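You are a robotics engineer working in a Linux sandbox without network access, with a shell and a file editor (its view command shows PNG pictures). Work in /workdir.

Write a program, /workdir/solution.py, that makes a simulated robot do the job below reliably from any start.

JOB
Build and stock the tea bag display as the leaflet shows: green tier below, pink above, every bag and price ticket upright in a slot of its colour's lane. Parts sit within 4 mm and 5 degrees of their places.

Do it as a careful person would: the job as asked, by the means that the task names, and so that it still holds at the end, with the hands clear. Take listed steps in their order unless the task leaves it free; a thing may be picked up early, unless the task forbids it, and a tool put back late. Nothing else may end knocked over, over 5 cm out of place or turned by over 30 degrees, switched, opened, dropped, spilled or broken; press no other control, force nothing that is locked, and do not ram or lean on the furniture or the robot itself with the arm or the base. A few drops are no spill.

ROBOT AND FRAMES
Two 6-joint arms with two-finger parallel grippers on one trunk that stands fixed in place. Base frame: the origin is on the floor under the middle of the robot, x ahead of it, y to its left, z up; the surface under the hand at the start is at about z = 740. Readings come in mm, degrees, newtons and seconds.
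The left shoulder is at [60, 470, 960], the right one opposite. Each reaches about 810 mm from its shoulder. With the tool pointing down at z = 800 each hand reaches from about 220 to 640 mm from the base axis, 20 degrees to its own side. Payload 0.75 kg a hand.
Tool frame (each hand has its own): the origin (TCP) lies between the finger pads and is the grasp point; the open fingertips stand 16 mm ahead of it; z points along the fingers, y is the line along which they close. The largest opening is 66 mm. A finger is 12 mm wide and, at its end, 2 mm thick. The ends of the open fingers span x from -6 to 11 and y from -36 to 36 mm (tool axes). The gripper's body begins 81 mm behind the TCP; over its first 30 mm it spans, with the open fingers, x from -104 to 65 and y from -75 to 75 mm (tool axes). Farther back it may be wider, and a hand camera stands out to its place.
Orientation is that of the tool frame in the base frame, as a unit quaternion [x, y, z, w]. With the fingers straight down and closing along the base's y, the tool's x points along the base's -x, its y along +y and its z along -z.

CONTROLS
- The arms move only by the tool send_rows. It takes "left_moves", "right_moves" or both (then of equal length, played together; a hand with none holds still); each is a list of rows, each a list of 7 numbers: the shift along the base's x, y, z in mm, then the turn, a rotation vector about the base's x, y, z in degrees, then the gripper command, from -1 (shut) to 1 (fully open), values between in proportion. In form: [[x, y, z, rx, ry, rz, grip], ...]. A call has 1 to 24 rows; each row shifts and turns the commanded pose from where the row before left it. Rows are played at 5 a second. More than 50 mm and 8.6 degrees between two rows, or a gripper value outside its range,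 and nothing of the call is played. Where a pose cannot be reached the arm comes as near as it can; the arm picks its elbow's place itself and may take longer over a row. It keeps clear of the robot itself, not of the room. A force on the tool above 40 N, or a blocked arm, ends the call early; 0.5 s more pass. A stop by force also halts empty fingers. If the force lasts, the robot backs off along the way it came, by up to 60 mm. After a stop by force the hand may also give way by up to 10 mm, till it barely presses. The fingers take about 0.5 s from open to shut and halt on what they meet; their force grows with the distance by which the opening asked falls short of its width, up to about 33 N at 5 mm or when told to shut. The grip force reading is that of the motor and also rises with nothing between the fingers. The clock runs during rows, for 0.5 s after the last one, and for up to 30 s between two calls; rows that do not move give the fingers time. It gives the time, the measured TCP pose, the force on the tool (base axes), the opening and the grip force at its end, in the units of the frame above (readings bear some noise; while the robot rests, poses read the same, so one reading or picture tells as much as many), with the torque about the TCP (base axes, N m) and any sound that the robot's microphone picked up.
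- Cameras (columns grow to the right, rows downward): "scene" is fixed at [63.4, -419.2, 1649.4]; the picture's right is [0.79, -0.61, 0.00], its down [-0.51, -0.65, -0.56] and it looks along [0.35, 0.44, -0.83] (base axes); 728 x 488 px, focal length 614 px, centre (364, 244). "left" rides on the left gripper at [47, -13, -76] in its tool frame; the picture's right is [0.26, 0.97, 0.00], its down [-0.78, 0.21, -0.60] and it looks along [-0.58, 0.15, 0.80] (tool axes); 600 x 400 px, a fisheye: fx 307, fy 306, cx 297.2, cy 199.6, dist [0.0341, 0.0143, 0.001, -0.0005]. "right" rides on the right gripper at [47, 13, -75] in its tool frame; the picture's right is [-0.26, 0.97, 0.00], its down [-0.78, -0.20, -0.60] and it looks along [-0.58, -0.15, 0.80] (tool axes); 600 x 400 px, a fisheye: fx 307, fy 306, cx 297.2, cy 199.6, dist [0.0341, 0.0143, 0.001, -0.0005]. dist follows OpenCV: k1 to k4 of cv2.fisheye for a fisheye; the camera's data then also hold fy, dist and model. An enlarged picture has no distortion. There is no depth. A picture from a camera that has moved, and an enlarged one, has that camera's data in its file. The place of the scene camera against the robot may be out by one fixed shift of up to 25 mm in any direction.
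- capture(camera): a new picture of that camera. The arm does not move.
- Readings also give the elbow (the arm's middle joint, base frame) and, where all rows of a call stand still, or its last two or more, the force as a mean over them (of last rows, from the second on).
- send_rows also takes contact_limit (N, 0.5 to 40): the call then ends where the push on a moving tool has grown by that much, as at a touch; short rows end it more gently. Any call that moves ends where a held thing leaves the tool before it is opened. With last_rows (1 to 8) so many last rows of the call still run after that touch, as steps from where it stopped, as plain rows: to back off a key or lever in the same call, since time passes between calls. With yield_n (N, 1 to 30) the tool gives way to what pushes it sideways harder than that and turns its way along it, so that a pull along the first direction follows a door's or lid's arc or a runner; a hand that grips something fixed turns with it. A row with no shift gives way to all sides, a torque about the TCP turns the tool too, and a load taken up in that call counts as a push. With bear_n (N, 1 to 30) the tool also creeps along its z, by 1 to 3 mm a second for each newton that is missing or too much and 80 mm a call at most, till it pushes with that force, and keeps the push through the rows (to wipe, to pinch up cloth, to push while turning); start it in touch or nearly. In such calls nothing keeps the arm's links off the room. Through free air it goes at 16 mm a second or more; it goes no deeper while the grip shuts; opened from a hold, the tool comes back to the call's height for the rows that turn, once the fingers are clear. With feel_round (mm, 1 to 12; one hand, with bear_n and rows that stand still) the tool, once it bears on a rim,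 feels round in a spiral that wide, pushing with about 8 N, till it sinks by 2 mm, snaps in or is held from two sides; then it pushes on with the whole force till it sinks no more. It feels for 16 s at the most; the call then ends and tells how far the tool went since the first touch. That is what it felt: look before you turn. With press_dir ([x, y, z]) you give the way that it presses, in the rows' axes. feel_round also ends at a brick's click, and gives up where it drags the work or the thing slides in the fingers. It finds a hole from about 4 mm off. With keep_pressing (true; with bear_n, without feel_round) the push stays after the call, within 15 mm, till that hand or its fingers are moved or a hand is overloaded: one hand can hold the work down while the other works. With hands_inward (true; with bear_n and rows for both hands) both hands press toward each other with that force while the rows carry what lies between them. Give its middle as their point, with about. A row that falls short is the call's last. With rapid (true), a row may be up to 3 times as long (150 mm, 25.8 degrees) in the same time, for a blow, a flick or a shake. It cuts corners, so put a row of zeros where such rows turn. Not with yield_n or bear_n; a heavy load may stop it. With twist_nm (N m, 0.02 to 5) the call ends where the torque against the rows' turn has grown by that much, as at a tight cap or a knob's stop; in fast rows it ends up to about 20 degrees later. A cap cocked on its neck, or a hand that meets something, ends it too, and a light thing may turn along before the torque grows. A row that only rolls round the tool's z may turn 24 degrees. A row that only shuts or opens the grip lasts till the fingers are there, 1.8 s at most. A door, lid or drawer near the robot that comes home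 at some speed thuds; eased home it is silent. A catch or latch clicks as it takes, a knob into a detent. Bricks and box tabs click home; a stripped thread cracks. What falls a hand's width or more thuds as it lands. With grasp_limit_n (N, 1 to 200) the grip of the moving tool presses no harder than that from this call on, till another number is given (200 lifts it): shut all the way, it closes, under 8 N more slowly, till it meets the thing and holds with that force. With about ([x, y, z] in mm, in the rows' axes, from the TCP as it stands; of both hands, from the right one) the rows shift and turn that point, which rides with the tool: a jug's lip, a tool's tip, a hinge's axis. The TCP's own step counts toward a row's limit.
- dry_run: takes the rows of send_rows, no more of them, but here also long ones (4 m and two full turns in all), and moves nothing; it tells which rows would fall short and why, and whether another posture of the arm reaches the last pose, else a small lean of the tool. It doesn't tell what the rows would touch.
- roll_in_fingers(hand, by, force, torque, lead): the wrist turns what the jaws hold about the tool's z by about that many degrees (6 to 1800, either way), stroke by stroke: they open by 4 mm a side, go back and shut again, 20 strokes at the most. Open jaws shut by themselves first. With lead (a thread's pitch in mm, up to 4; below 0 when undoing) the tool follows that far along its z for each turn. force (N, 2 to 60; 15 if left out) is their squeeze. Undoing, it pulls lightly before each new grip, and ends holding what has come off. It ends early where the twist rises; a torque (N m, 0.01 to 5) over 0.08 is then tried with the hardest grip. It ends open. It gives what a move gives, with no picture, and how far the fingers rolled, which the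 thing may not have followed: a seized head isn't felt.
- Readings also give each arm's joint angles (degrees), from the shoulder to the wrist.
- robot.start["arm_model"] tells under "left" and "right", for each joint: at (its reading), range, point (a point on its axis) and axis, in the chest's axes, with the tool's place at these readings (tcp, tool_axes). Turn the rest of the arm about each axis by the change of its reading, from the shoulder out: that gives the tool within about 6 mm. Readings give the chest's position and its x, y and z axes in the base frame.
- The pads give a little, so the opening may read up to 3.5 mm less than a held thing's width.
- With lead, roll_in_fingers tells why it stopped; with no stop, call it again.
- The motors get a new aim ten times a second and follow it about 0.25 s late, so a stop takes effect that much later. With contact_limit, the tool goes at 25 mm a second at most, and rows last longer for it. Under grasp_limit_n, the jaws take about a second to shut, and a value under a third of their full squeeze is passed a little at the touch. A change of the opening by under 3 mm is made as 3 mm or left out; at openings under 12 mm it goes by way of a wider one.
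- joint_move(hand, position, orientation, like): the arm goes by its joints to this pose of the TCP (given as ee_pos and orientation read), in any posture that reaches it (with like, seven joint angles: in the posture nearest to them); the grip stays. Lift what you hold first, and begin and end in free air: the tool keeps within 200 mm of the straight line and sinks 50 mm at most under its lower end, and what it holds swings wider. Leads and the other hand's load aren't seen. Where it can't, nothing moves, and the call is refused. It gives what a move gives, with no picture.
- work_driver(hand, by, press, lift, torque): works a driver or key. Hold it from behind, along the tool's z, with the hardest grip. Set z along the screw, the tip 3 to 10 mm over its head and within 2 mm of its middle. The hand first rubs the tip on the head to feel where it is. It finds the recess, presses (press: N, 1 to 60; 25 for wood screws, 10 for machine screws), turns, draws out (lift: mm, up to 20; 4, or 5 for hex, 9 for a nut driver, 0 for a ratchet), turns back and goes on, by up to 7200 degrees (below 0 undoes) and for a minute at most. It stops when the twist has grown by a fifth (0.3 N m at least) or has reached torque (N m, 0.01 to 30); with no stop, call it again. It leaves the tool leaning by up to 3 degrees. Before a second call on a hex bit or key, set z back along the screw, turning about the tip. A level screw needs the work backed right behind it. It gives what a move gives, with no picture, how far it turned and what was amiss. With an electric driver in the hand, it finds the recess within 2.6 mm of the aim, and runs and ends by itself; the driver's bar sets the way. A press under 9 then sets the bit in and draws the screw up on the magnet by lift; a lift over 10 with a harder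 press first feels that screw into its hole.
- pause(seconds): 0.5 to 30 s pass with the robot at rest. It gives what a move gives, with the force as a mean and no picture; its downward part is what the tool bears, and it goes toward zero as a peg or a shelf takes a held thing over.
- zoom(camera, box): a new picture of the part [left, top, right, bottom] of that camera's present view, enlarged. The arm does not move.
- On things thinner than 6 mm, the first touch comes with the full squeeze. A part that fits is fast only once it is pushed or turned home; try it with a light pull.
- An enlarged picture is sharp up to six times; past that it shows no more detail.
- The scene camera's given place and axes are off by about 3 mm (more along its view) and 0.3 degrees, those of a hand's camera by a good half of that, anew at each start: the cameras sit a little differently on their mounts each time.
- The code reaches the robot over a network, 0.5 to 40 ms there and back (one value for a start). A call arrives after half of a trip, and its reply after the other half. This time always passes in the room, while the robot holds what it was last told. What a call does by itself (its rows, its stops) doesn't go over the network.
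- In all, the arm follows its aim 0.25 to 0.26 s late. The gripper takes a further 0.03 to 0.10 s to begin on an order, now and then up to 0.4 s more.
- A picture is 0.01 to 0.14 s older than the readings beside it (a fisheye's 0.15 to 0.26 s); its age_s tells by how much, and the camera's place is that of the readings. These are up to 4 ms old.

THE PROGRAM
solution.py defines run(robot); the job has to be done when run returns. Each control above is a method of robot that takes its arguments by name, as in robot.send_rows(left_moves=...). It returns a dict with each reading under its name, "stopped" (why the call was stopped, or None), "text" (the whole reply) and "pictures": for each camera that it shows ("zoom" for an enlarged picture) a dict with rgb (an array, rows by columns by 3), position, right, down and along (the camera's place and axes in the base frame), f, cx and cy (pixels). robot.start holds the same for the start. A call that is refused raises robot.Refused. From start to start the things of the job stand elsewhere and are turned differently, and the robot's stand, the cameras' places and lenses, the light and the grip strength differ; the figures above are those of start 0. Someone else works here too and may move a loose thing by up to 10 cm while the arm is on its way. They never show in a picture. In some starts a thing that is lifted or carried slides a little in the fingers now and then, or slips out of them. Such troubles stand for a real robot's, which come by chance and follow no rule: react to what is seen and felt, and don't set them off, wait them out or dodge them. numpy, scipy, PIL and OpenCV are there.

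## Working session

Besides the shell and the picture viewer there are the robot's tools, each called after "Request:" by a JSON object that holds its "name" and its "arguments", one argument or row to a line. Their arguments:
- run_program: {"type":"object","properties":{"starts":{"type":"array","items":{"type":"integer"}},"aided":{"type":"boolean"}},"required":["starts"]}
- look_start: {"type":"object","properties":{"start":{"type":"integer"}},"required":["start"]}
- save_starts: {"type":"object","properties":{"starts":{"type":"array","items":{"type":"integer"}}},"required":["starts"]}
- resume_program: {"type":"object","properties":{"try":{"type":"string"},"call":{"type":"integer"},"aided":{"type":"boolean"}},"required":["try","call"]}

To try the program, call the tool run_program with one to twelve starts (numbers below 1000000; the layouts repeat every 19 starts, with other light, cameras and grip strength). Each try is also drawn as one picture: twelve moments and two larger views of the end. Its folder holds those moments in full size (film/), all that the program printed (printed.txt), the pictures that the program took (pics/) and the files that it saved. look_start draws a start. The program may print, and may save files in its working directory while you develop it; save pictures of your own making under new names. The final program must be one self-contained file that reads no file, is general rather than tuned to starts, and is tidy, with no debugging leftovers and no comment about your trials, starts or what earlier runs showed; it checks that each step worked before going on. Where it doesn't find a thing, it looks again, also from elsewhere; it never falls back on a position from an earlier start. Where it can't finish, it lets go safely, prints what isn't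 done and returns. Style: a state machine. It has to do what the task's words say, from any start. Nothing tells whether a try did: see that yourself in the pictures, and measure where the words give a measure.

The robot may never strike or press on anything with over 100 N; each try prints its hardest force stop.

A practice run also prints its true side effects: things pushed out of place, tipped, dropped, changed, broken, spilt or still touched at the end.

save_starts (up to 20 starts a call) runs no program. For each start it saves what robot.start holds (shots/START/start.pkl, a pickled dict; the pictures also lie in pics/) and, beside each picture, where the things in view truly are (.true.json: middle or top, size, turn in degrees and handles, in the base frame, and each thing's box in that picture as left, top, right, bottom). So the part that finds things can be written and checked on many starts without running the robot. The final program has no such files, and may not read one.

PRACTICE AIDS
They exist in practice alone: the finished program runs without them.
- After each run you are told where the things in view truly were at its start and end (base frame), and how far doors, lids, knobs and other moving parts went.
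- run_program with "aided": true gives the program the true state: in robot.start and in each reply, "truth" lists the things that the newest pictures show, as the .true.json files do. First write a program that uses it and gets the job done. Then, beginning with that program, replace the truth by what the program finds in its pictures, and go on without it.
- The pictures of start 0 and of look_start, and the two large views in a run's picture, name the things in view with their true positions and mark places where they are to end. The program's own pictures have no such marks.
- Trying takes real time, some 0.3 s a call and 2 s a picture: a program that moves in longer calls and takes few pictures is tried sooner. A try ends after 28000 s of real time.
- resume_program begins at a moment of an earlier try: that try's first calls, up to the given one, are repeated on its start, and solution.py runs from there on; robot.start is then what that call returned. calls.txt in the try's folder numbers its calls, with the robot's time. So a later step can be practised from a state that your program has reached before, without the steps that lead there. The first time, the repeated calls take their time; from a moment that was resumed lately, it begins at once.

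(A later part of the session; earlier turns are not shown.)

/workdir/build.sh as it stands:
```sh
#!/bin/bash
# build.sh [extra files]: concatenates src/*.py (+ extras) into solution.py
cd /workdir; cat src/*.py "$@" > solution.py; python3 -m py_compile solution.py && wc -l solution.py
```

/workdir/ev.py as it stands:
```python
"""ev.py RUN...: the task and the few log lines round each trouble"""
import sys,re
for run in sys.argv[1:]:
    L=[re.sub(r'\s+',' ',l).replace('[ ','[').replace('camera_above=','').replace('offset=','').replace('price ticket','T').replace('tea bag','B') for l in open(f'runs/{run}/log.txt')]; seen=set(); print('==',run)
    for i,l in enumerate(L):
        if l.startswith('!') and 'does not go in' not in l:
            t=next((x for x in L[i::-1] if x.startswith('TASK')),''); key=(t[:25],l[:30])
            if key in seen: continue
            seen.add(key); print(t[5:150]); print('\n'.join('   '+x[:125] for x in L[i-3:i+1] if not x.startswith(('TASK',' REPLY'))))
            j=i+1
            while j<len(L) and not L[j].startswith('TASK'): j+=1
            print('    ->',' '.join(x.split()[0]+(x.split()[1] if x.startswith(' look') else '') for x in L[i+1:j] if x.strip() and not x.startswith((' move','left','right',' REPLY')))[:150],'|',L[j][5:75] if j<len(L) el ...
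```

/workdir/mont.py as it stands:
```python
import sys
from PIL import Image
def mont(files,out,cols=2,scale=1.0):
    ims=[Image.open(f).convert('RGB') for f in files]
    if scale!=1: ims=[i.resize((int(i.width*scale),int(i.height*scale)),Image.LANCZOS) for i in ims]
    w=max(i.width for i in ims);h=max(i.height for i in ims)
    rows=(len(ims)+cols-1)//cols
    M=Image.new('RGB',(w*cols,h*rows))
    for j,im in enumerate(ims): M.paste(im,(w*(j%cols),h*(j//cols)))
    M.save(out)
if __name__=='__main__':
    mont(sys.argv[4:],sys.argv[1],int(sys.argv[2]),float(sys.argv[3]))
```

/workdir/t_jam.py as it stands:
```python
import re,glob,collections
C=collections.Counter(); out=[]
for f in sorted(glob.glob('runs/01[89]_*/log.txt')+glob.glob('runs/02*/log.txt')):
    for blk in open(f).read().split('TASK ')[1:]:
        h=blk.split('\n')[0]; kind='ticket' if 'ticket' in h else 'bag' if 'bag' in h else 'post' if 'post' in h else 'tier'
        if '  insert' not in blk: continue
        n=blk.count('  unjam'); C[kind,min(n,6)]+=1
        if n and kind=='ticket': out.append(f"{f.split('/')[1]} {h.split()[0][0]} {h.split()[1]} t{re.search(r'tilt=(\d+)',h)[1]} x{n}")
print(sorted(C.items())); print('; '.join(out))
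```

View /workdir/runs/021_start53/film.png

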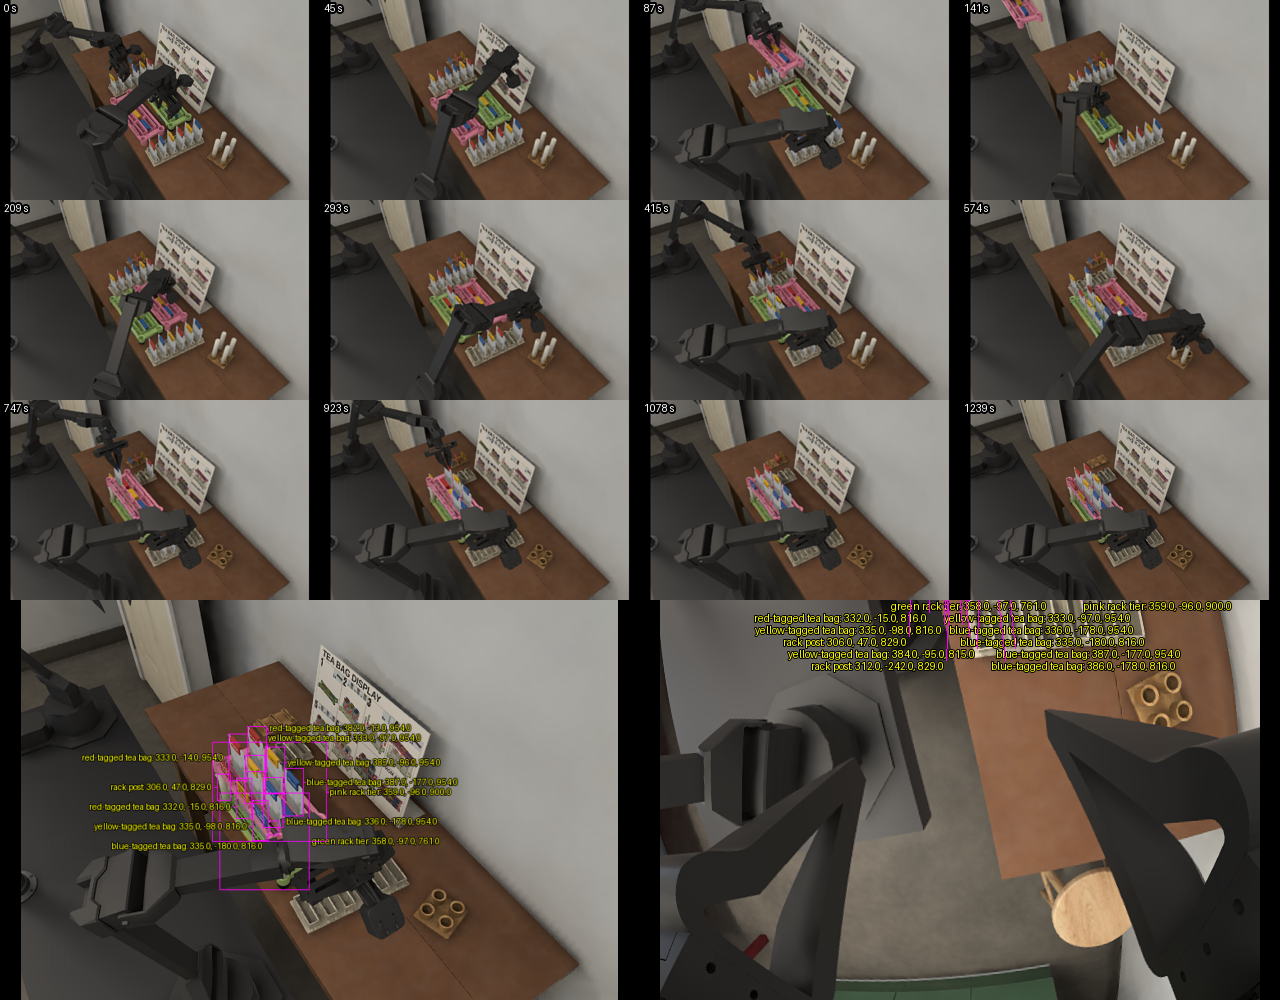

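```bash
cd /workdir && grep -B12 -m1 "held thing left" runs/021_start71/log.txt | grep -E "TASK|lift|carry|opening" | cut -c1-150; ./build.sh dbg.py
```

```text
TASK right pink tier from [408.5  53.8 740. ] to [408.5  23.8 780. ] Grip(tilt=22, camera_above=True, offset=0) cost 3.3 t=59.1
   opening 29.7 28.7
  lift c41
2013 solution.py
```

Request:
{"name": "run_program", "arguments": {
  "starts": [84,85,86,87,88,89,90,91,92,93,94,99],
  "aided": false
}}

```text
start 84: the program ran to its end; ended at 1091 s after 544 calls; force stops 0; side effects: none; picture: runs/022_start84/film.png
truly, at the start (base frame, mm): green rack tier middle [535.0, 0.0, 761.0], turned -90.0 degrees; pink rack tier middle [362.0, -1.0, 761.0], turned -96.0 degrees; yellow-tagged tea bag middle [350.0, 233.0, 799.0], turned -83.0 degrees; red-tagged tea bag middle [396.0, 239.0, 799.0], turned -83.0 degrees; blue-tagged tea bag middle [441.0, 245.0, 799.0], turned -83.0 degrees; blue-tagged tea bag middle [487.0, 250.0, 799.0], turned -83.0 degrees; yellow-tagged tea bag middle [533.0, 256.0, 799.0], turned -83.0 degrees; red-tagged tea bag middle [578.0, 262.0, 799.0], turned -83.0 degrees; red-tagged tea bag middle [321.0, -232.0, 799.0], turned -97.0 degrees; blue-tagged tea bag middle [367.0, -238.0, 799.0], turned -97.0 degrees; yellow-tagged tea bag middle [412.0, -243.0, 799.0], turned -97.0 degrees; red-tagged tea bag middle [458.0, -248.0, 799.0], turned -97.0 degrees; yellow-tagged tea bag middle [504.0, -253.0, 799.0], turned -97.0 degrees; blue-tagged tea bag middle [550.0, -259.0, 799.0], turned -97.0 degrees; rack post middle [485.0, -399.0, 815.0], turned -88.0 degrees; rack post middle [533.0, -397.0, 815.0], turned -88.0 degrees
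truly, at the end (base frame, mm): green rack tier middle [359.0, -5.0, 761.0], turned -91.0 degrees; pink rack tier middle [358.0, -4.0, 900.0], turned -91.0 degrees; yellow-tagged tea bag middle [332.0, -3.0, 816.0], turned -91.0 degrees; red-tagged tea bag middle [386.0, 78.0, 954.0], turned -91.0 degrees; blue-tagged tea bag middle [333.0, -88.0, 816.0], turned -91.0 degrees; blue-tagged tea bag middle [382.0, -87.0, 816.0], turned -91.0 degrees; yellow-tagged tea bag middle [335.0, -4.0, 954.0], turned -91.0 degrees; red-tagged tea bag middle [335.0, 79.0, 954.0], turned -92.0 degrees; red-tagged tea bag middle [384.0, 80.0, 816.0], turned -91.0 degrees; blue-tagged tea bag middle [380.0, -87.0, 954.0], turned -91.0 degrees; yellow-tagged tea bag middle [383.0, -3.0, 816.0], turned -91.0 degrees; red-tagged tea bag middle [333.0, 79.0, 816.0], turned -91.0 degrees; yellow-tagged tea bag middle [383.0, -3.0, 954.0], turned -91.0 degrees; blue-tagged tea bag middle [332.0, -86.0, 954.0], turned -91.0 degrees; rack post middle [311.0, 142.0, 829.0], turned 89.0 degrees; rack post middle [406.0, -150.0, 829.0], turned 9.0 degrees
The display is built and stocked.

start 85: the program ran to its end; ended at 1165 s after 578 calls; force stops 0; side effects: none; picture: runs/022_start85/film.png
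truly, at the start (base frame, mm): green rack tier middle [529.0, 72.0, 761.0], turned -90.0 degrees; pink rack tier middle [367.0, 70.0, 761.0], turned -85.0 degrees; yellow-tagged tea bag middle [381.0, 312.0, 799.0], turned -93.0 degrees; red-tagged tea bag middle [427.0, 310.0, 799.0], turned -93.0 degrees; blue-tagged tea bag middle [473.0, 307.0, 799.0], turned -93.0 degrees; blue-tagged tea bag middle [519.0, 304.0, 799.0], turned -93.0 degrees; yellow-tagged tea bag middle [565.0, 302.0, 799.0], turned -93.0 degrees; red-tagged tea bag middle [611.0, 299.0, 799.0], turned -93.0 degrees; red-tagged tea bag middle [328.0, -191.0, 799.0], turned -87.0 degrees; blue-tagged tea bag middle [373.0, -188.0, 799.0], turned -87.0 degrees; yellow-tagged tea bag middle [419.0, -186.0, 799.0], turned -87.0 degrees; red-tagged tea bag middle [465.0, -184.0, 799.0], turned -87.0 degrees; yellow-tagged tea bag middle [511.0, -181.0, 799.0], turned -87.0 degrees; blue-tagged tea bag middle [557.0, -179.0, 799.0], turned -87.0 degrees; rack post middle [431.0, -339.0, 815.0], turned -77.0 degrees; rack post middle [478.0, -329.0, 815.0], turned -77.0 degrees
truly, at the end (base frame, mm): green rack tier middle [366.0, 36.0, 761.0], turned -90.0 degrees; pink rack tier middle [366.0, 35.0, 900.0], turned -90.0 degrees; yellow-tagged tea bag middle [342.0, 34.0, 954.0], turned -90.0 degrees; red-tagged tea bag middle [341.0, 118.0, 954.0], turned -91.0 degrees; blue-tagged tea bag middle [341.0, -48.0, 816.0], turned -90.0 degrees; blue-tagged tea bag middle [390.0, -48.0, 816.0], turned -91.0 degrees; yellow-tagged tea bag middle [391.0, 34.0, 954.0], turned -90.0 degrees; red-tagged tea bag middle [392.0, 115.0, 954.0], turned -90.0 degrees; red-tagged tea bag middle [391.0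, 119.0, 816.0], turned -90.0 degrees; blue-tagged tea bag middle [390.0, -47.0, 954.0], turned -90.0 degrees; yellow-tagged tea bag middle [341.0, 38.0, 816.0], turned -90.0 degrees; red-tagged tea bag middle [342.0, 119.0, 816.0], turned -90.0 degrees; yellow-tagged tea bag middle [391.0, 35.0, 816.0], turned -90.0 degrees; blue-tagged tea bag middle [340.0, -48.0, 954.0], turned -90.0 degrees; rack post middle [316.0, 181.0, 829.0], turned 90.0 degrees; rack post middle [415.0, -110.0, 829.0], turned 30.0 degrees
The display is built and stocked.

start 86: the program ran to its end; ended at 1142 s after 554 calls; force stops 0; side effects: none; picture: runs/022_start86/film.png
truly, at the start (base frame, mm): green rack tier middle [584.0, -42.0, 761.0], turned -87.0 degrees; pink rack tier middle [424.0, -49.0, 761.0], turned -90.0 degrees; yellow-tagged tea bag middle [384.0, 187.0, 799.0], turned -87.0 degrees; red-tagged tea bag middle [429.0, 190.0, 799.0], turned -87.0 degrees; blue-tagged tea bag middle [475.0, 192.0, 799.0], turned -87.0 degrees; blue-tagged tea bag middle [521.0, 194.0, 799.0], turned -87.0 degrees; yellow-tagged tea bag middle [567.0, 196.0, 799.0], turned -87.0 degrees; red-tagged tea bag middle [613.0, 198.0, 799.0], turned -87.0 degrees; red-tagged tea bag middle [377.0, -308.0, 799.0], turned -89.0 degrees; blue-tagged tea bag middle [423.0, -307.0, 799.0], turned -89.0 degrees; yellow-tagged tea bag middle [468.0, -306.0, 799.0], turned -89.0 degrees; red-tagged tea bag middle [514.0, -304.0, 799.0], turned -89.0 degrees; yellow-tagged tea bag middle [560.0, -303.0, 799.0], turned -89.0 degrees; blue-tagged tea bag middle [606.0, -302.0, 799.0], turned -89.0 degrees; rack post middle [547.0, -413.0, 815.0], turned -114.0 degrees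; rack post middle [591.0, -433.0, 815.0], turned -114.0 degrees
truly, at the end (base frame, mm): green rack tier middle [416.0, -30.0, 761.0], turned -89.0 degrees; pink rack tier middle [416.0, -30.0, 900.0], turned -89.0 degrees; yellow-tagged tea bag middle [390.0, -31.0, 954.0], turned -88.0 degrees; red-tagged tea bag middle [388.0, 52.0, 954.0], turned -89.0 degrees; blue-tagged tea bag middle [391.0, -114.0, 816.0], turned -89.0 degrees; blue-tagged tea bag middle [441.0, -114.0, 816.0], turned -89.0 degrees; yellow-tagged tea bag middle [391.0, -31.0, 816.0], turned -89.0 degrees; red-tagged tea bag middle [440.0, 53.0, 954.0], turned -89.0 degrees; red-tagged tea bag middle [439.0, 55.0, 816.0], turned -89.0 degrees; blue-tagged tea bag middle [393.0, -114.0, 954.0], turned -89.0 degrees; red-tagged tea bag middle [390.0, 53.0, 816.0], turned -89.0 degrees; yellow-tagged tea bag middle [441.0, -30.0, 954.0], turned -89.0 degrees; blue-tagged tea bag middle [443.0, -112.0, 954.0], turned -89.0 degrees; rack post middle [363.0, 114.0, 829.0], turned 100.0 degrees; rack post middle [469.0, -173.0, 829.0], turned 31.0 degrees; rack post middle [369.0, -177.0, 829.0], turned -28.0 degrees
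The display is built and stocked.

start 87: the program ran to its end; ended at 840 s after 424 calls; force stops 0; side effects: none; picture: runs/022_start87/film.png
truly, at the start (base frame, mm): green rack tier middle [535.0, 40.0, 761.0], turned -85.0 degrees; pink rack tier middle [360.0, 28.0, 761.0], turned -94.0 degrees; yellow-tagged tea bag middle [328.0, 301.0, 799.0], turned -92.0 degrees; red-tagged tea bag middle [373.0, 299.0, 799.0], turned -92.0 degrees; blue-tagged tea bag middle [419.0, 297.0, 799.0], turned -92.0 degrees; blue-tagged tea bag middle [465.0, 295.0, 799.0], turned -92.0 degrees; yellow-tagged tea bag middle [511.0, 293.0, 799.0], turned -92.0 degrees; red-tagged tea bag middle [557.0, 292.0, 799.0], turned -92.0 degrees; red-tagged tea bag middle [298.0, -208.0, 799.0], turned -91.0 degrees; blue-tagged tea bag middle [344.0, -209.0, 799.0], turned -91.0 degrees; yellow-tagged tea bag middle [390.0, -210.0, 799.0], turned -91.0 degrees; red-tagged tea bag middle [436.0, -211.0, 799.0], turned -91.0 degrees; yellow-tagged tea bag middle [482.0, -212.0, 799.0], turned -91.0 degrees; blue-tagged tea bag middle [528.0, -213.0, 799.0], turned -91.0 degrees; rack post middle [494.0, -314.0, 815.0], turned -95.0 degrees; rack post middle [542.0, -318.0, 815.0], turned -95.0 degrees
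truly, at the end (base frame, mm): green rack tier middle [362.0, 10.0, 761.0], turned -90.0 degrees; pink rack tier middle [412.0, 4.0, 904.0], turned -88.0 degrees; yellow-tagged tea bag middle [327.0, 301.0, 799.0], turned -92.0 degrees; red-tagged tea bag middle [373.0, 299.0, 799.0], turned -92.0 degrees; blue-tagged tea bag middle [339.0, -71.0, 816.0], turned -90.0 degrees; blue-tagged tea bag middle [388.0, -74.0, 816.0], turned -90.0 degrees; yellow-tagged tea bag middle [511.0, 293.0, 799.0], turned -92.0 degrees; red-tagged tea bag middle [557.0, 292.0, 799.0], turned -92.0 degrees; red-tagged tea bag middle [339.0, 94.0, 815.0], turned -90.0 degrees; blue-tagged tea bag middle [343.0, -209.0, 799.0], turned -91.0 degrees; yellow-tagged tea bag middle [387.0, 10.0, 816.0], turned -90.0 degrees; red-tagged tea bag middle [389.0, 93.0, 816.0], turned -90.0 degrees; yellow-tagged tea bag middle [338.0, 10.0, 816.0], turned -90.0 degrees; blue-tagged tea bag middle [526.0, -213.0, 799.0], turned -91.0 degrees; rack post middle [312.0, 155.0, 829.0], turned 90.0 degrees; rack post middle [412.0, -134.0, 829.0], turned 30.0 degrees
The pink tier was not found.
Not done: pink tier on the posts (0 of 1 in place); pink tier's bags (0 of 6 in place); price tickets (0 of 3 in place)

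start 88: the program ran to its end; ended at 1118 s after 559 calls; force stops 0; side effects: none; picture: runs/022_start88/film.png
truly, at the start (base frame, mm): green rack tier middle [535.0, -50.0, 761.0], turned -90.0 degrees; pink rack tier middle [370.0, -50.0, 761.0], turned -90.0 degrees; yellow-tagged tea bag middle [310.0, 178.0, 799.0], turned -82.0 degrees; red-tagged tea bag middle [356.0, 185.0, 799.0], turned -82.0 degrees; blue-tagged tea bag middle [401.0, 191.0, 799.0], turned -82.0 degrees; blue-tagged tea bag middle [447.0, 198.0, 799.0], turned -82.0 degrees; yellow-tagged tea bag middle [492.0, 205.0, 799.0], turned -82.0 degrees; red-tagged tea bag middle [538.0, 211.0, 799.0], turned -82.0 degrees; red-tagged tea bag middle [312.0, -277.0, 799.0], turned -93.0 degrees; blue-tagged tea bag middle [358.0, -280.0, 799.0], turned -93.0 degrees; yellow-tagged tea bag middle [404.0, -283.0, 799.0], turned -93.0 degrees; red-tagged tea bag middle [450.0, -285.0, 799.0], turned -93.0 degrees; yellow-tagged tea bag middle [496.0, -288.0, 799.0], turned -93.0 degrees; blue-tagged tea bag middle [542.0, -291.0, 799.0], turned -93.0 degrees; rack post middle [372.0, -445.0, 815.0], turned -50.0 degrees; rack post middle [409.0, -414.0, 815.0], turned -50.0 degrees
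truly, at the end (base frame, mm): green rack tier middle [368.0, -46.0, 761.0], turned -90.0 degrees; pink rack tier middle [368.0, -47.0, 900.0], turned -89.0 degrees; yellow-tagged tea bag middle [343.0, -47.0, 816.0], turned -89.0 degrees; red-tagged tea bag middle [343.0, 35.0, 954.0], turned -90.0 degrees; blue-tagged tea bag middle [342.0, -129.0, 816.0], turned -90.0 degrees; blue-tagged tea bag middle [394.0, -128.0, 816.0], turned -89.0 degrees; yellow-tagged tea bag middle [393.0, -47.0, 816.0], turned -89.0 degrees; red-tagged tea bag middle [394.0, 36.0, 954.0], turned -90.0 degrees; red-tagged tea bag middle [392.0, 37.0, 816.0], turned -90.0 degrees; blue-tagged tea bag middle [395.0, -129.0, 954.0], turned -90.0 degrees; yellow-tagged tea bag middle [343.0, -47.0, 954.0], turned -89.0 degrees; red-tagged tea bag middle [343.0, 36.0, 816.0], turned -89.0 degrees; yellow-tagged tea bag middle [394.0, -46.0, 954.0], turned -89.0 degrees; blue-tagged tea bag middle [344.0, -130.0, 954.0], turned -89.0 degrees; rack post middle [419.0, -191.0, 830.0], turned 111.0 degrees; rack post middle [319.0, -192.0, 829.0], turned -8.0 degrees
The display is built and stocked.

start 89: the program ran to its end; ended at 1079 s after 541 calls; force stops 0; side effects: none; picture: runs/022_start89/film.png
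truly, at the start (base frame, mm): green rack tier middle [547.0, 12.0, 761.0], turned -87.0 degrees; pink rack tier middle [374.0, 0.0, 761.0], turned -88.0 degrees; yellow-tagged tea bag middle [340.0, 247.0, 799.0], turned -87.0 degrees; red-tagged tea bag middle [386.0, 250.0, 799.0], turned -87.0 degrees; blue-tagged tea bag middle [432.0, 252.0, 799.0], turned -87.0 degrees; blue-tagged tea bag middle [478.0, 255.0, 799.0], turned -87.0 degrees; yellow-tagged tea bag middle [524.0, 258.0, 799.0], turned -87.0 degrees; red-tagged tea bag middle [570.0, 260.0, 799.0], turned -87.0 degrees; red-tagged tea bag middle [345.0, -253.0, 799.0], turned -84.0 degrees; blue-tagged tea bag middle [391.0, -248.0, 799.0], turned -84.0 degrees; yellow-tagged tea bag middle [437.0, -242.0, 799.0], turned -84.0 degrees; red-tagged tea bag middle [482.0, -237.0, 799.0], turned -84.0 degrees; yellow-tagged tea bag middle [528.0, -232.0, 799.0], turned -84.0 degrees; blue-tagged tea bag middle [574.0, -227.0, 799.0], turned -84.0 degrees; rack post middle [428.0, -372.0, 815.0], turned -119.0 degrees; rack post middle [470.0, -396.0, 815.0], turned -119.0 degrees
truly, at the end (base frame, mm): green rack tier middle [373.0, 7.0, 761.0], turned -89.0 degrees; pink rack tier middle [373.0, 7.0, 900.0], turned -89.0 degrees; yellow-tagged tea bag middle [347.0, 6.0, 816.0], turned -89.0 degrees; red-tagged tea bag middle [346.0, 89.0, 954.0], turned -90.0 degrees; blue-tagged tea bag middle [351.0, -77.0, 816.0], turned -89.0 degrees; blue-tagged tea bag middle [398.0, -75.0, 816.0], turned -89.0 degrees; yellow-tagged tea bag middle [398.0, 6.0, 954.0], turned -89.0 degrees; red-tagged tea bag middle [396.0, 89.0, 954.0], turned -89.0 degrees; red-tagged tea bag middle [397.0, 92.0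, 816.0], turned -89.0 degrees; blue-tagged tea bag middle [399.0, -75.0, 954.0], turned -89.0 degrees; red-tagged tea bag middle [348.0, 91.0, 816.0], turned -89.0 degrees; yellow-tagged tea bag middle [348.0, 7.0, 954.0], turned -89.0 degrees; blue-tagged tea bag middle [349.0, -76.0, 954.0], turned -89.0 degrees; rack post middle [325.0, -139.0, 829.0], turned -89.0 degrees; rack post middle [321.0, 152.0, 829.0], turned 170.0 degrees; rack post middle [425.0, -137.0, 829.0], turned -69.0 degrees
Setback: the left arm cannot reach
The display is built and stocked.

start 90: the program ran to its end; ended at 1241 s after 635 calls; force stops 0; side effects: none; picture: runs/022_start90/film.png
truly, at the start (base frame, mm): green rack tier middle [574.0, 63.0, 761.0], turned -90.0 degrees; pink rack tier middle [413.0, 53.0, 761.0], turned -85.0 degrees; yellow-tagged tea bag middle [345.0, 295.0, 799.0], turned -90.0 degrees; red-tagged tea bag middle [391.0, 295.0, 799.0], turned -90.0 degrees; blue-tagged tea bag middle [437.0, 295.0, 799.0], turned -90.0 degrees; blue-tagged tea bag middle [483.0, 295.0, 799.0], turned -90.0 degrees; yellow-tagged tea bag middle [529.0, 295.0, 799.0], turned -90.0 degrees; red-tagged tea bag middle [575.0, 295.0, 799.0], turned -90.0 degrees; red-tagged tea bag middle [353.0, -199.0, 799.0], turned -90.0 degrees; blue-tagged tea bag middle [399.0, -199.0, 799.0], turned -90.0 degrees; yellow-tagged tea bag middle [445.0, -199.0, 799.0], turned -90.0 degrees; red-tagged tea bag middle [491.0, -198.0, 799.0], turned -90.0 degrees; yellow-tagged tea bag middle [537.0, -198.0, 799.0], turned -90.0 degrees; blue-tagged tea bag middle [583.0, -198.0, 799.0], turned -90.0 degrees; rack post middle [627.0, -313.0, 815.0],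 turned -122.0 degrees; rack post middle [668.0, -339.0, 815.0], turned -122.0 degrees
truly, at the end (base frame, mm): green rack tier middle [412.0, 20.0, 761.0], turned -90.0 degrees; pink rack tier middle [413.0, 19.0, 900.0], turned -90.0 degrees; yellow-tagged tea bag middle [437.0, 19.0, 816.0], turned -90.0 degrees; red-tagged tea bag middle [389.0, 102.0, 954.0], turned -91.0 degrees; blue-tagged tea bag middle [387.0, -63.0, 816.0], turned -91.0 degrees; blue-tagged tea bag middle [437.0, -63.0, 816.0], turned -90.0 degrees; yellow-tagged tea bag middle [438.0, 18.0, 954.0], turned -90.0 degrees; red-tagged tea bag middle [440.0, 102.0, 954.0], turned -90.0 degrees; red-tagged tea bag middle [390.0, 104.0, 816.0], turned -90.0 degrees; blue-tagged tea bag middle [387.0, -62.0, 954.0], turned -90.0 degrees; yellow-tagged tea bag middle [389.0, 20.0, 954.0], turned -91.0 degrees; red-tagged tea bag middle [438.0, 102.0, 816.0], turned -90.0 degrees; yellow-tagged tea bag middle [389.0, 20.0, 816.0], turned -91.0 degrees; blue-tagged tea bag middle [438.0, -61.0, 954.0], turned -90.0 degrees; rack post middle [463.0, 164.0, 829.0], turned -160.0 degrees; rack post middle [461.0, -126.0, 829.0], turned 139.0 degrees
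The display is built and stocked.

start 91: the program ran to its end; ended at 1188 s after 593 calls; force stops 0; side effects: none; picture: runs/022_start91/film.png
truly, at the start (base frame, mm): green rack tier middle [522.0, -110.0, 761.0], turned -91.0 degrees; pink rack tier middle [360.0, -104.0, 761.0], turned -87.0 degrees; yellow-tagged tea bag middle [348.0, 122.0, 799.0], turned -89.0 degrees; red-tagged tea bag middle [394.0, 123.0, 799.0], turned -89.0 degrees; blue-tagged tea bag middle [440.0, 124.0, 799.0], turned -89.0 degrees; blue-tagged tea bag middle [486.0, 124.0, 799.0], turned -89.0 degrees; yellow-tagged tea bag middle [532.0, 125.0, 799.0], turned -89.0 degrees; red-tagged tea bag middle [578.0, 126.0, 799.0], turned -89.0 degrees; red-tagged tea bag middle [316.0, -339.0, 799.0], turned -94.0 degrees; blue-tagged tea bag middle [362.0, -343.0, 799.0], turned -94.0 degrees; yellow-tagged tea bag middle [407.0, -346.0, 799.0], turned -94.0 degrees; red-tagged tea bag middle [453.0, -349.0, 799.0], turned -94.0 degrees; yellow-tagged tea bag middle [499.0, -353.0, 799.0], turned -94.0 degrees; blue-tagged tea bag middle [545.0, -356.0, 799.0], turned -94.0 degrees; rack post middle [544.0, -485.0, 815.0], turned -74.0 degrees; rack post middle [590.0, -472.0, 815.0], turned -74.0 degrees
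truly, at the end (base frame, mm): green rack tier middle [358.0, -95.0, 761.0], turned -89.0 degrees; pink rack tier middle [358.0, -94.0, 900.0], turned -89.0 degrees; yellow-tagged tea bag middle [333.0, -96.0, 954.0], turned -89.0 degrees; red-tagged tea bag middle [331.0, -11.0, 816.0], turned -89.0 degrees; blue-tagged tea bag middle [334.0, -177.0, 954.0], turned -89.0 degrees; blue-tagged tea bag middle [335.0, -178.0, 816.0], turned -89.0 degrees; yellow-tagged tea bag middle [334.0, -96.0, 816.0], turned -89.0 degrees; red-tagged tea bag middle [383.0, -10.0, 954.0], turned -89.0 degrees; red-tagged tea bag middle [383.0, -11.0, 816.0], turned -89.0 degrees; blue-tagged tea bag middle [386.0, -177.0, 954.0], turned -89.0 degrees; yellow-tagged tea bag middle [384.0, -94.0, 954.0], turned -89.0 degrees; red-tagged tea bag middle [333.0, -12.0, 954.0], turned -89.0 degrees; yellow-tagged tea bag middle [383.0, -94.0, 816.0], turned -89.0 degrees; blue-tagged tea bag middle [386.0, -176.0, 816.0], turned -89.0 degrees; rack post middle [311.0, -240.0, 829.0], turned 31.0 degrees; rack post middle [305.0, 50.0, 829.0], turned -48.0 degrees
The display is built and stocked.

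start 92: the program ran to its end; ended at 1069 s after 527 calls; force stops 0; side effects: none; picture: runs/022_start92/film.png
truly, at the start (base frame, mm): green rack tier middle [535.0, 3.0, 761.0], turned -91.0 degrees; pink rack tier middle [372.0, 0.0, 761.0], turned -86.0 degrees; yellow-tagged tea bag middle [365.0, 239.0, 799.0], turned -91.0 degrees; red-tagged tea bag middle [411.0, 238.0, 799.0], turned -91.0 degrees; blue-tagged tea bag middle [457.0, 237.0, 799.0], turned -91.0 degrees; blue-tagged tea bag middle [503.0, 235.0, 799.0], turned -91.0 degrees; yellow-tagged tea bag middle [549.0, 234.0, 799.0], turned -91.0 degrees; red-tagged tea bag middle [595.0, 233.0, 799.0], turned -91.0 degrees; red-tagged tea bag middle [328.0, -257.0, 799.0], turned -85.0 degrees; blue-tagged tea bag middle [374.0, -253.0, 799.0], turned -85.0 degrees; yellow-tagged tea bag middle [420.0, -249.0, 799.0], turned -85.0 degrees; red-tagged tea bag middle [466.0, -245.0, 799.0], turned -85.0 degrees; yellow-tagged tea bag middle [512.0, -241.0, 799.0], turned -85.0 degrees; blue-tagged tea bag middle [557.0, -237.0, 799.0], turned -85.0 degrees; rack post middle [499.0, -383.0, 815.0], turned -58.0 degrees; rack post middle [539.0, -358.0, 815.0], turned -58.0 degrees
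truly, at the end (base frame, mm): green rack tier middle [372.0, -7.0, 761.0], turned -90.0 degrees; pink rack tier middle [372.0, -6.0, 900.0], turned -90.0 degrees; yellow-tagged tea bag middle [347.0, -8.0, 816.0], turned -90.0 degrees; red-tagged tea bag middle [347.0, 76.0, 954.0], turned -91.0 degrees; blue-tagged tea bag middle [347.0, -89.0, 816.0], turned -90.0 degrees; blue-tagged tea bag middle [397.0, -91.0, 816.0], turned -90.0 degrees; yellow-tagged tea bag middle [397.0, -7.0, 816.0], turned -90.0 degrees; red-tagged tea bag middle [398.0, 76.0, 954.0], turned -90.0 degrees; red-tagged tea bag middle [399.0, 77.0, 816.0], turned -90.0 degrees; blue-tagged tea bag middle [347.0, -90.0, 954.0], turned -90.0 degrees; yellow-tagged tea bag middle [349.0, -6.0, 954.0], turned -90.0 degrees; yellow-tagged tea bag middle [398.0, -6.0, 954.0], turned -90.0 degrees; blue-tagged tea bag middle [397.0, -89.0, 954.0], turned -90.0 degrees; rack post middle [422.0, -151.0, 829.0], turned 30.0 degrees; rack post middle [322.0, -151.0, 829.0], turned 29.0 degrees; rack post middle [323.0, 139.0, 829.0], turned -90.0 degrees
The display is built and stocked.

start 93: the program ran to its end; ended at 1198 s after 599 calls; force stops 0; side effects: none; picture: runs/022_start93/film.png
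truly, at the start (base frame, mm): green rack tier middle [535.0, 100.0, 761.0], turned -90.0 degrees; pink rack tier middle [349.0, 103.0, 761.0], turned -91.0 degrees; yellow-tagged tea bag middle [347.0, 347.0, 799.0], turned -88.0 degrees; red-tagged tea bag middle [393.0, 349.0, 799.0], turned -88.0 degrees; blue-tagged tea bag middle [439.0, 350.0, 799.0], turned -88.0 degrees; blue-tagged tea bag middle [485.0, 351.0, 799.0], turned -88.0 degrees; yellow-tagged tea bag middle [531.0, 352.0, 799.0], turned -88.0 degrees; red-tagged tea bag middle [577.0, 354.0, 799.0], turned -88.0 degrees; red-tagged tea bag middle [359.0, -125.0, 799.0], turned -91.0 degrees; blue-tagged tea bag middle [405.0, -126.0, 799.0], turned -91.0 degrees; yellow-tagged tea bag middle [451.0, -126.0, 799.0], turned -91.0 degrees; red-tagged tea bag middle [497.0, -126.0, 799.0], turned -91.0 degrees; yellow-tagged tea bag middle [543.0, -127.0, 799.0], turned -91.0 degrees; blue-tagged tea bag middle [589.0, -127.0, 799.0], turned -91.0 degrees; rack post middle [382.0, -219.0, 815.0], turned -116.0 degrees; rack post middle [425.0, -240.0, 815.0], turned -116.0 degrees
truly, at the end (base frame, mm): green rack tier middle [348.0, 95.0, 761.0], turned -90.0 degrees; pink rack tier middle [348.0, 95.0, 900.0], turned -91.0 degrees; yellow-tagged tea bag middle [373.0, 94.0, 954.0], turned -91.0 degrees; red-tagged tea bag middle [374.0, 177.0, 954.0], turned -91.0 degrees; blue-tagged tea bag middle [322.0, 12.0, 816.0], turned -90.0 degrees; blue-tagged tea bag middle [322.0, 13.0, 954.0], turned -91.0 degrees; yellow-tagged tea bag middle [323.0, 95.0, 954.0], turned -91.0 degrees; red-tagged tea bag middle [375.0, 178.0, 816.0], turned -91.0 degrees; red-tagged tea bag middle [324.0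, 178.0, 954.0], turned -91.0 degrees; blue-tagged tea bag middle [373.0, 13.0, 816.0], turned -90.0 degrees; yellow-tagged tea bag middle [323.0, 96.0, 816.0], turned -90.0 degrees; red-tagged tea bag middle [325.0, 178.0, 816.0], turned -91.0 degrees; blue-tagged tea bag middle [373.0, 12.0, 954.0], turned -90.0 degrees; rack post middle [397.0, -50.0, 829.0], turned 129.0 degrees; rack post middle [299.0, 240.0, 829.0], turned -150.0 degrees; rack post middle [298.0, -50.0, 829.0], turned -90.0 degrees
The display is built and stocked.

start 94: the program ran to its end; ended at 1103 s after 540 calls; force stops 0; side effects: none; picture: runs/022_start94/film.png
truly, at the start (base frame, mm): green rack tier middle [539.0, -73.0, 761.0], turned -97.0 degrees; pink rack tier middle [357.0, -78.0, 761.0], turned -90.0 degrees; yellow-tagged tea bag middle [332.0, 208.0, 799.0], turned -88.0 degrees; red-tagged tea bag middle [378.0, 210.0, 799.0], turned -88.0 degrees; blue-tagged tea bag middle [424.0, 211.0, 799.0], turned -88.0 degrees; blue-tagged tea bag middle [470.0, 212.0, 799.0], turned -88.0 degrees; yellow-tagged tea bag middle [516.0, 214.0, 799.0], turned -88.0 degrees; red-tagged tea bag middle [562.0, 215.0, 799.0], turned -88.0 degrees; red-tagged tea bag middle [338.0, -313.0, 799.0], turned -89.0 degrees; blue-tagged tea bag middle [384.0, -312.0, 799.0], turned -89.0 degrees; yellow-tagged tea bag middle [430.0, -311.0, 799.0], turned -89.0 degrees; red-tagged tea bag middle [476.0, -310.0, 799.0], turned -89.0 degrees; yellow-tagged tea bag middle [522.0, -308.0, 799.0], turned -89.0 degrees; blue-tagged tea bag middle [568.0, -307.0, 799.0], turned -89.0 degrees; rack post middle [520.0, -438.0, 815.0], turned -115.0 degrees; rack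 post middle [564.0, -458.0, 815.0], turned -115.0 degrees
truly, at the end (base frame, mm): green rack tier middle [359.0, -8.0, 761.0], turned -90.0 degrees; pink rack tier middle [359.0, -8.0, 900.0], turned -90.0 degrees; yellow-tagged tea bag middle [334.0, -8.0, 816.0], turned -90.0 degrees; red-tagged tea bag middle [386.0, 75.0, 954.0], turned -90.0 degrees; blue-tagged tea bag middle [336.0, -91.0, 816.0], turned -90.0 degrees; blue-tagged tea bag middle [384.0, -90.0, 816.0], turned -90.0 degrees; yellow-tagged tea bag middle [384.0, -8.0, 816.0], turned -90.0 degrees; red-tagged tea bag middle [333.0, 76.0, 954.0], turned -90.0 degrees; red-tagged tea bag middle [333.0, 75.0, 816.0], turned -90.0 degrees; blue-tagged tea bag middle [335.0, -90.0, 954.0], turned -90.0 degrees; yellow-tagged tea bag middle [334.0, -8.0, 954.0], turned -90.0 degrees; red-tagged tea bag middle [384.0, 76.0, 816.0], turned -90.0 degrees; yellow-tagged tea bag middle [384.0, -8.0, 954.0], turned -89.0 degrees; blue-tagged tea bag middle [385.0, -89.0, 954.0], turned -90.0 degrees; rack post middle [309.0, 137.0, 829.0], turned 91.0 degrees; rack post middle [410.0, -153.0, 829.0], turned 30.0 degrees
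The display is built and stocked.

start 99: the program ran to its end; ended at 1101 s after 549 calls; force stops 0; side effects: none; picture: runs/022_start99/film.png
truly, at the start (base frame, mm): green rack tier middle [535.0, -50.0, 761.0], turned -90.0 degrees; pink rack tier middle [376.0, -46.0, 761.0], turned -90.0 degrees; yellow-tagged tea bag middle [324.0, 211.0, 799.0], turned -97.0 degrees; red-tagged tea bag middle [370.0, 206.0, 799.0], turned -97.0 degrees; blue-tagged tea bag middle [415.0, 200.0, 799.0], turned -97.0 degrees; blue-tagged tea bag middle [461.0, 195.0, 799.0], turned -97.0 degrees; yellow-tagged tea bag middle [507.0, 190.0, 799.0], turned -97.0 degrees; red-tagged tea bag middle [553.0, 184.0, 799.0], turned -97.0 degrees; red-tagged tea bag middle [310.0, -273.0, 799.0], turned -91.0 degrees; blue-tagged tea bag middle [356.0, -273.0, 799.0], turned -91.0 degrees; yellow-tagged tea bag middle [402.0, -274.0, 799.0], turned -91.0 degrees; red-tagged tea bag middle [448.0, -275.0, 799.0], turned -91.0 degrees; yellow-tagged tea bag middle [494.0, -276.0, 799.0], turned -91.0 degrees; blue-tagged tea bag middle [540.0, -276.0, 799.0], turned -91.0 degrees; rack post middle [369.0, -384.0, 815.0], turned -112.0 degrees; rack post middle [414.0, -402.0, 815.0], turned -112.0 degrees
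truly, at the end (base frame, mm): green rack tier middle [383.0, -18.0, 761.0], turned -90.0 degrees; pink rack tier middle [383.0, -18.0, 900.0], turned -90.0 degrees; red-tagged tea bag middle [409.0, 63.0, 954.0], turned -90.0 degrees; blue-tagged tea bag middle [359.0, -101.0, 816.0], turned -90.0 degrees; blue-tagged tea bag middle [409.0, -101.0, 816.0], turned -90.0 degrees; yellow-tagged tea bag middle [359.0, -16.0, 816.0], turned -90.0 degrees; red-tagged tea bag middle [358.0, 66.0, 954.0], turned -91.0 degrees; red-tagged tea bag middle [358.0, 65.0, 815.0], turned -90.0 degrees; blue-tagged tea bag middle [409.0, -100.0, 954.0], turned -90.0 degrees; yellow-tagged tea bag middle [360.0, -18.0, 954.0], turned -90.0 degrees; red-tagged tea bag middle [407.0, 65.0, 816.0], turned -90.0 degrees; yellow-tagged tea bag middle [409.0, -18.0, 954.0], turned -91.0 degrees; blue-tagged tea bag middle [358.0, -101.0, 954.0], turned -90.0 degrees; rack post middle [434.0, 127.0, 829.0], turned 40.0 degrees; rack post middle [334.0, 127.0, 829.0], turned 100.0 degrees; rack post middle [432.0, -163.0, 829.0], turned 21.0 degrees
The display is built and stocked.
```

```bash
cd /workdir; python3 t_jam.py | tr ';' '\n' | grep -E "022|bag"; awk '/TASK .* pink tier/{c++} c>=2' runs/022_start87/log.txt | sed 's/  */ /g' | cut -c1-200 | grep -A34 "to \[3.* 879" | head -44; python3 ev.py 022_start89 | cut -c1-170
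```

```text
[(('bag', 0), 624), (('bag', 1), 5), (('bag', 3), 1), (('post', 0), 241), (('post', 1), 1), (('ticket', 0), 142), (('ticket', 1), 2), (('ticket', 2), 1), (('ticket', 6), 14), (('tier', 0), 139), (('tier', 1), 1), (('tier', 4), 3), (('tier', 6), 4)]
 022_start90 l yellow t22 x2
TASK left pink tier from [508. 9.6 740. ] to [362.1 11.1 879. ] Grip(tilt=28, camera_above=True, offset=0) cost 3.7 t=626.4
 move c310 l by [ 145.8 -31. -102. ] off [ 0.3 0.7 -0.4 0. 0.1 -0. ] f [-12. 8.3 1.1] o 43.2 
 look 60 c311 0.1s hand [-0.6 -0.3 -0.1 -0.1 0. 0.1] all [229 313] part [213 293] seat [ 1.3 0.3 -0. 0. 0. -0. ] 
 grasp c311
 move c312 l by [ 0.6 -0.3 -30.8] off [ 1.7 -1.7 4.9 -0.4 -0.5 0.2] f [ 0.5 -0.7 3.2] o 43.2 
 move c313 l by [-1.8 1.7 -4.9] off [-2. 1.3 -3.6 0.1 0.5 -0.1] f [-7.6 6.9 2.4] o 43.2 
 move c314 l by [ 2. -1.3 3.6] off [ 0.9 -0. 0. -0.1 -0.2 0. ] f [ 12.3 -11.3 -3.9] o 43.2 
 opening 28.8 33.2
 lift c315
 move c316 l by [ 0. 0. 32.] off [-2.4 1.6 -9.2 0.3 0.6 -0.2] f [ 4. -4.7 -6.9] o 28.5 
 look 61 c317 0.7s hand [-0. 0.1 0. -0. 0. -0.1] all [ 19 269] part [ 13 255] inhand [-0. -0.9 0.1 0. -0. 0. ] sd [0.3 0.6 0.5] BAD green tier[ 6 14] pink tier[ 13 255]
 carry c317
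 move c320 l by [-144.7 -0.5 148.2] off [ 1.4 -0.4 -0.2 0. -0. 0. ] f [ 7.8 -8.1 -1.7] o 28.5 
 align c320
 look 62 c321 0.9s hand [-0. -0. -0. -0.1 -0. -0.1] all [ 20 208] part [ 20 208] inhand [-0. -0.9 0.1 0. -0. 0. ] sd [0.3 0.6 0.5] BAD pink tier[ 20 208]
 move c322 l by [-1.6 0.4 -9.7] off [-0.3 -0.3 -2.7 0.3 0.2 0. ] f [ 0.6 -0.3 0.5] o 28.5 
 insert c322
 move c323 l by [ 0.3 0.3 -12. ] off [-0.6 -0.8 -1.4 0.3 0.1 0.2] f [ 1.8 -0.5 1. ] o 28.5 
 move c324 l by [ 0.6 0.8 -10.9] off [ 1.3 -3.2 6.8 -0.8 -0.5 0.1] f [-1.2 0.2 6.8] o 28.5 
 look 63 c325 0.9s hand [-0. 0. -0. -0.1 0.1 -0. ] all [ 17 231] part [ 17 231] inhand [-0. -0.9 0.1 0. -0. 0. ] sd [0.3 1.7 1.1] BAD pink tier[ 17 231]
 release c325
 move c327 l by [ 0. -0. 32.] off [ 1.2 0.9 3.9 -0.1 0. 0. ] f [ 0. -0.2 -4.5] o 42.6 
 verify c327
 look 64 c328 0.7s hand [-0. -0. -0. -0.2 -0. -0.1] all [ 41 301] part [ 41 295] seat [0. 0. 0. 0. 0. 0.] BAD pink tier[ 41 295]
 search c328
 move c330 l by [-2.6 21.7 -8.3] off [-0. -1.3 3.2 -0.2 -0. -0.1] f [ 5.6 -7.3 -0.5] o 42.6 
 look 65 c332 0.5s hand [ 0. 0.2 0.3 -0. 0.1 -0.2] all [208 653] part [0 0] seat [362.1 11.1 879. 0. 0. -0.1] BAD green tier[121 305] caddy[ 3 41] caddy[ 8 15] blue tea bag[15 34] blue tea bag[ 3 24] 
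 move c334 l by [-70.5 60.7 -3.9] off [-0.2 0.1 2.9 -0.3 -0.3 -0.1] f [ 5.6 -5.8 -0.3] o 65.6 
 look 66 c335 0.2s hand [ 0. 0.2 0.3 -0.2 0. -0. ] all [281 364] part [0 0] seat [362.1 11.1 879. 0. 0. -0.1] BAD yellow tea bag[ 0 31] red tea bag[ 0 14] post[ 3 17]
 move c337 l by [130.4 -0.3 -3. ] off [-0.1 -0. -1.3 0. -0.2 -0.1] f [-6.7 4.2 -0.1] o 65.6 
 look 67 c338 0.5s hand [ 0.1 0.1 -0.8 -0.1 0. -0. ] all [127 425] part [0 0] seat [362.1 11.1 879. 0. 0. -0.1] BAD green tier[20 96] red tea bag[ 0 37] yellow tea bag[ 6 30] red tea bag[ 0 26] yellow
 move c340 l by [ -60.2 -140. 2.3] off [0.5 0.5 1. 0.2 0. 0.1] f [-5.5 8.4 -1.1] o 65.6 
 look 68 c341 0.6s hand [-0. -0.3 -1.2 -0. 0.2 -0.1] all [242 686] part [0 0] seat [362.1 11.1 879. 0. 0. -0.1] BAD green tier[118 315] caddy[ 0 19] caddy[20 69] blue tea bag[22 42] blue tea bag[16 38
 move c344 l by [-92.7 548.9 170.5] off [-1.3 -0.6 1.7 0.3 -0.3 0.5] f [4.3 0.2 3.3] o 65.6 
 move c347 r by [ 96. 490.6 -170.3] off [-0.1 -1.3 -4.6 -0.2 0.5 -0.2] f [-5.1 -7.1 -1.2] o 65.6 
== 022_start89
left green tier from [551.7 0.4 740. ] to [378.3 -0.8 740. ] Grip(tilt=45, True, 0) cost 12.1 t=113.5 
    look 16 c67 0.2s hand [-1. 1.9 0.8 0.4 -0.5 0.1] all [191 230] part [162 197] seat [553.4 2.3 740. 0. 0. 2.5] 
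    grasp c67 
    move c68 l by [3.4 -0.5 0.2] off [0.3 -1. 2.9 -0.4 0.2 -0.2] f [-12.8 8.2 2.7] o 43.1 
   !Trouble('the left arm cannot reach') 
    -> recover | left green tier from [553.4 2.4 740. ] to [378.3 -0.8 740. ] Grip(tilt
```

```bash
cd /workdir && grep -n "pink tier" runs/022_start87/log.txt | grep -E "TASK|verify|judge" | cut -c1-160; python3 mont.py m.png 3 .8 runs/022_start87/L0{58,59,60,61,62,65}.jpg
```

```text
29:TASK right pink tier from [362.8  27.4 740. ] to [506.8   9.4 740. ] Grip(tilt=28, camera_above=True, offset=0) cost 4.6 t=56.8
317:TASK left pink tier from [508.    9.6 740. ] to [362.1  11.1 879. ] Grip(tilt=28, camera_above=True, offset=0) cost 3.7 t=626.4
```

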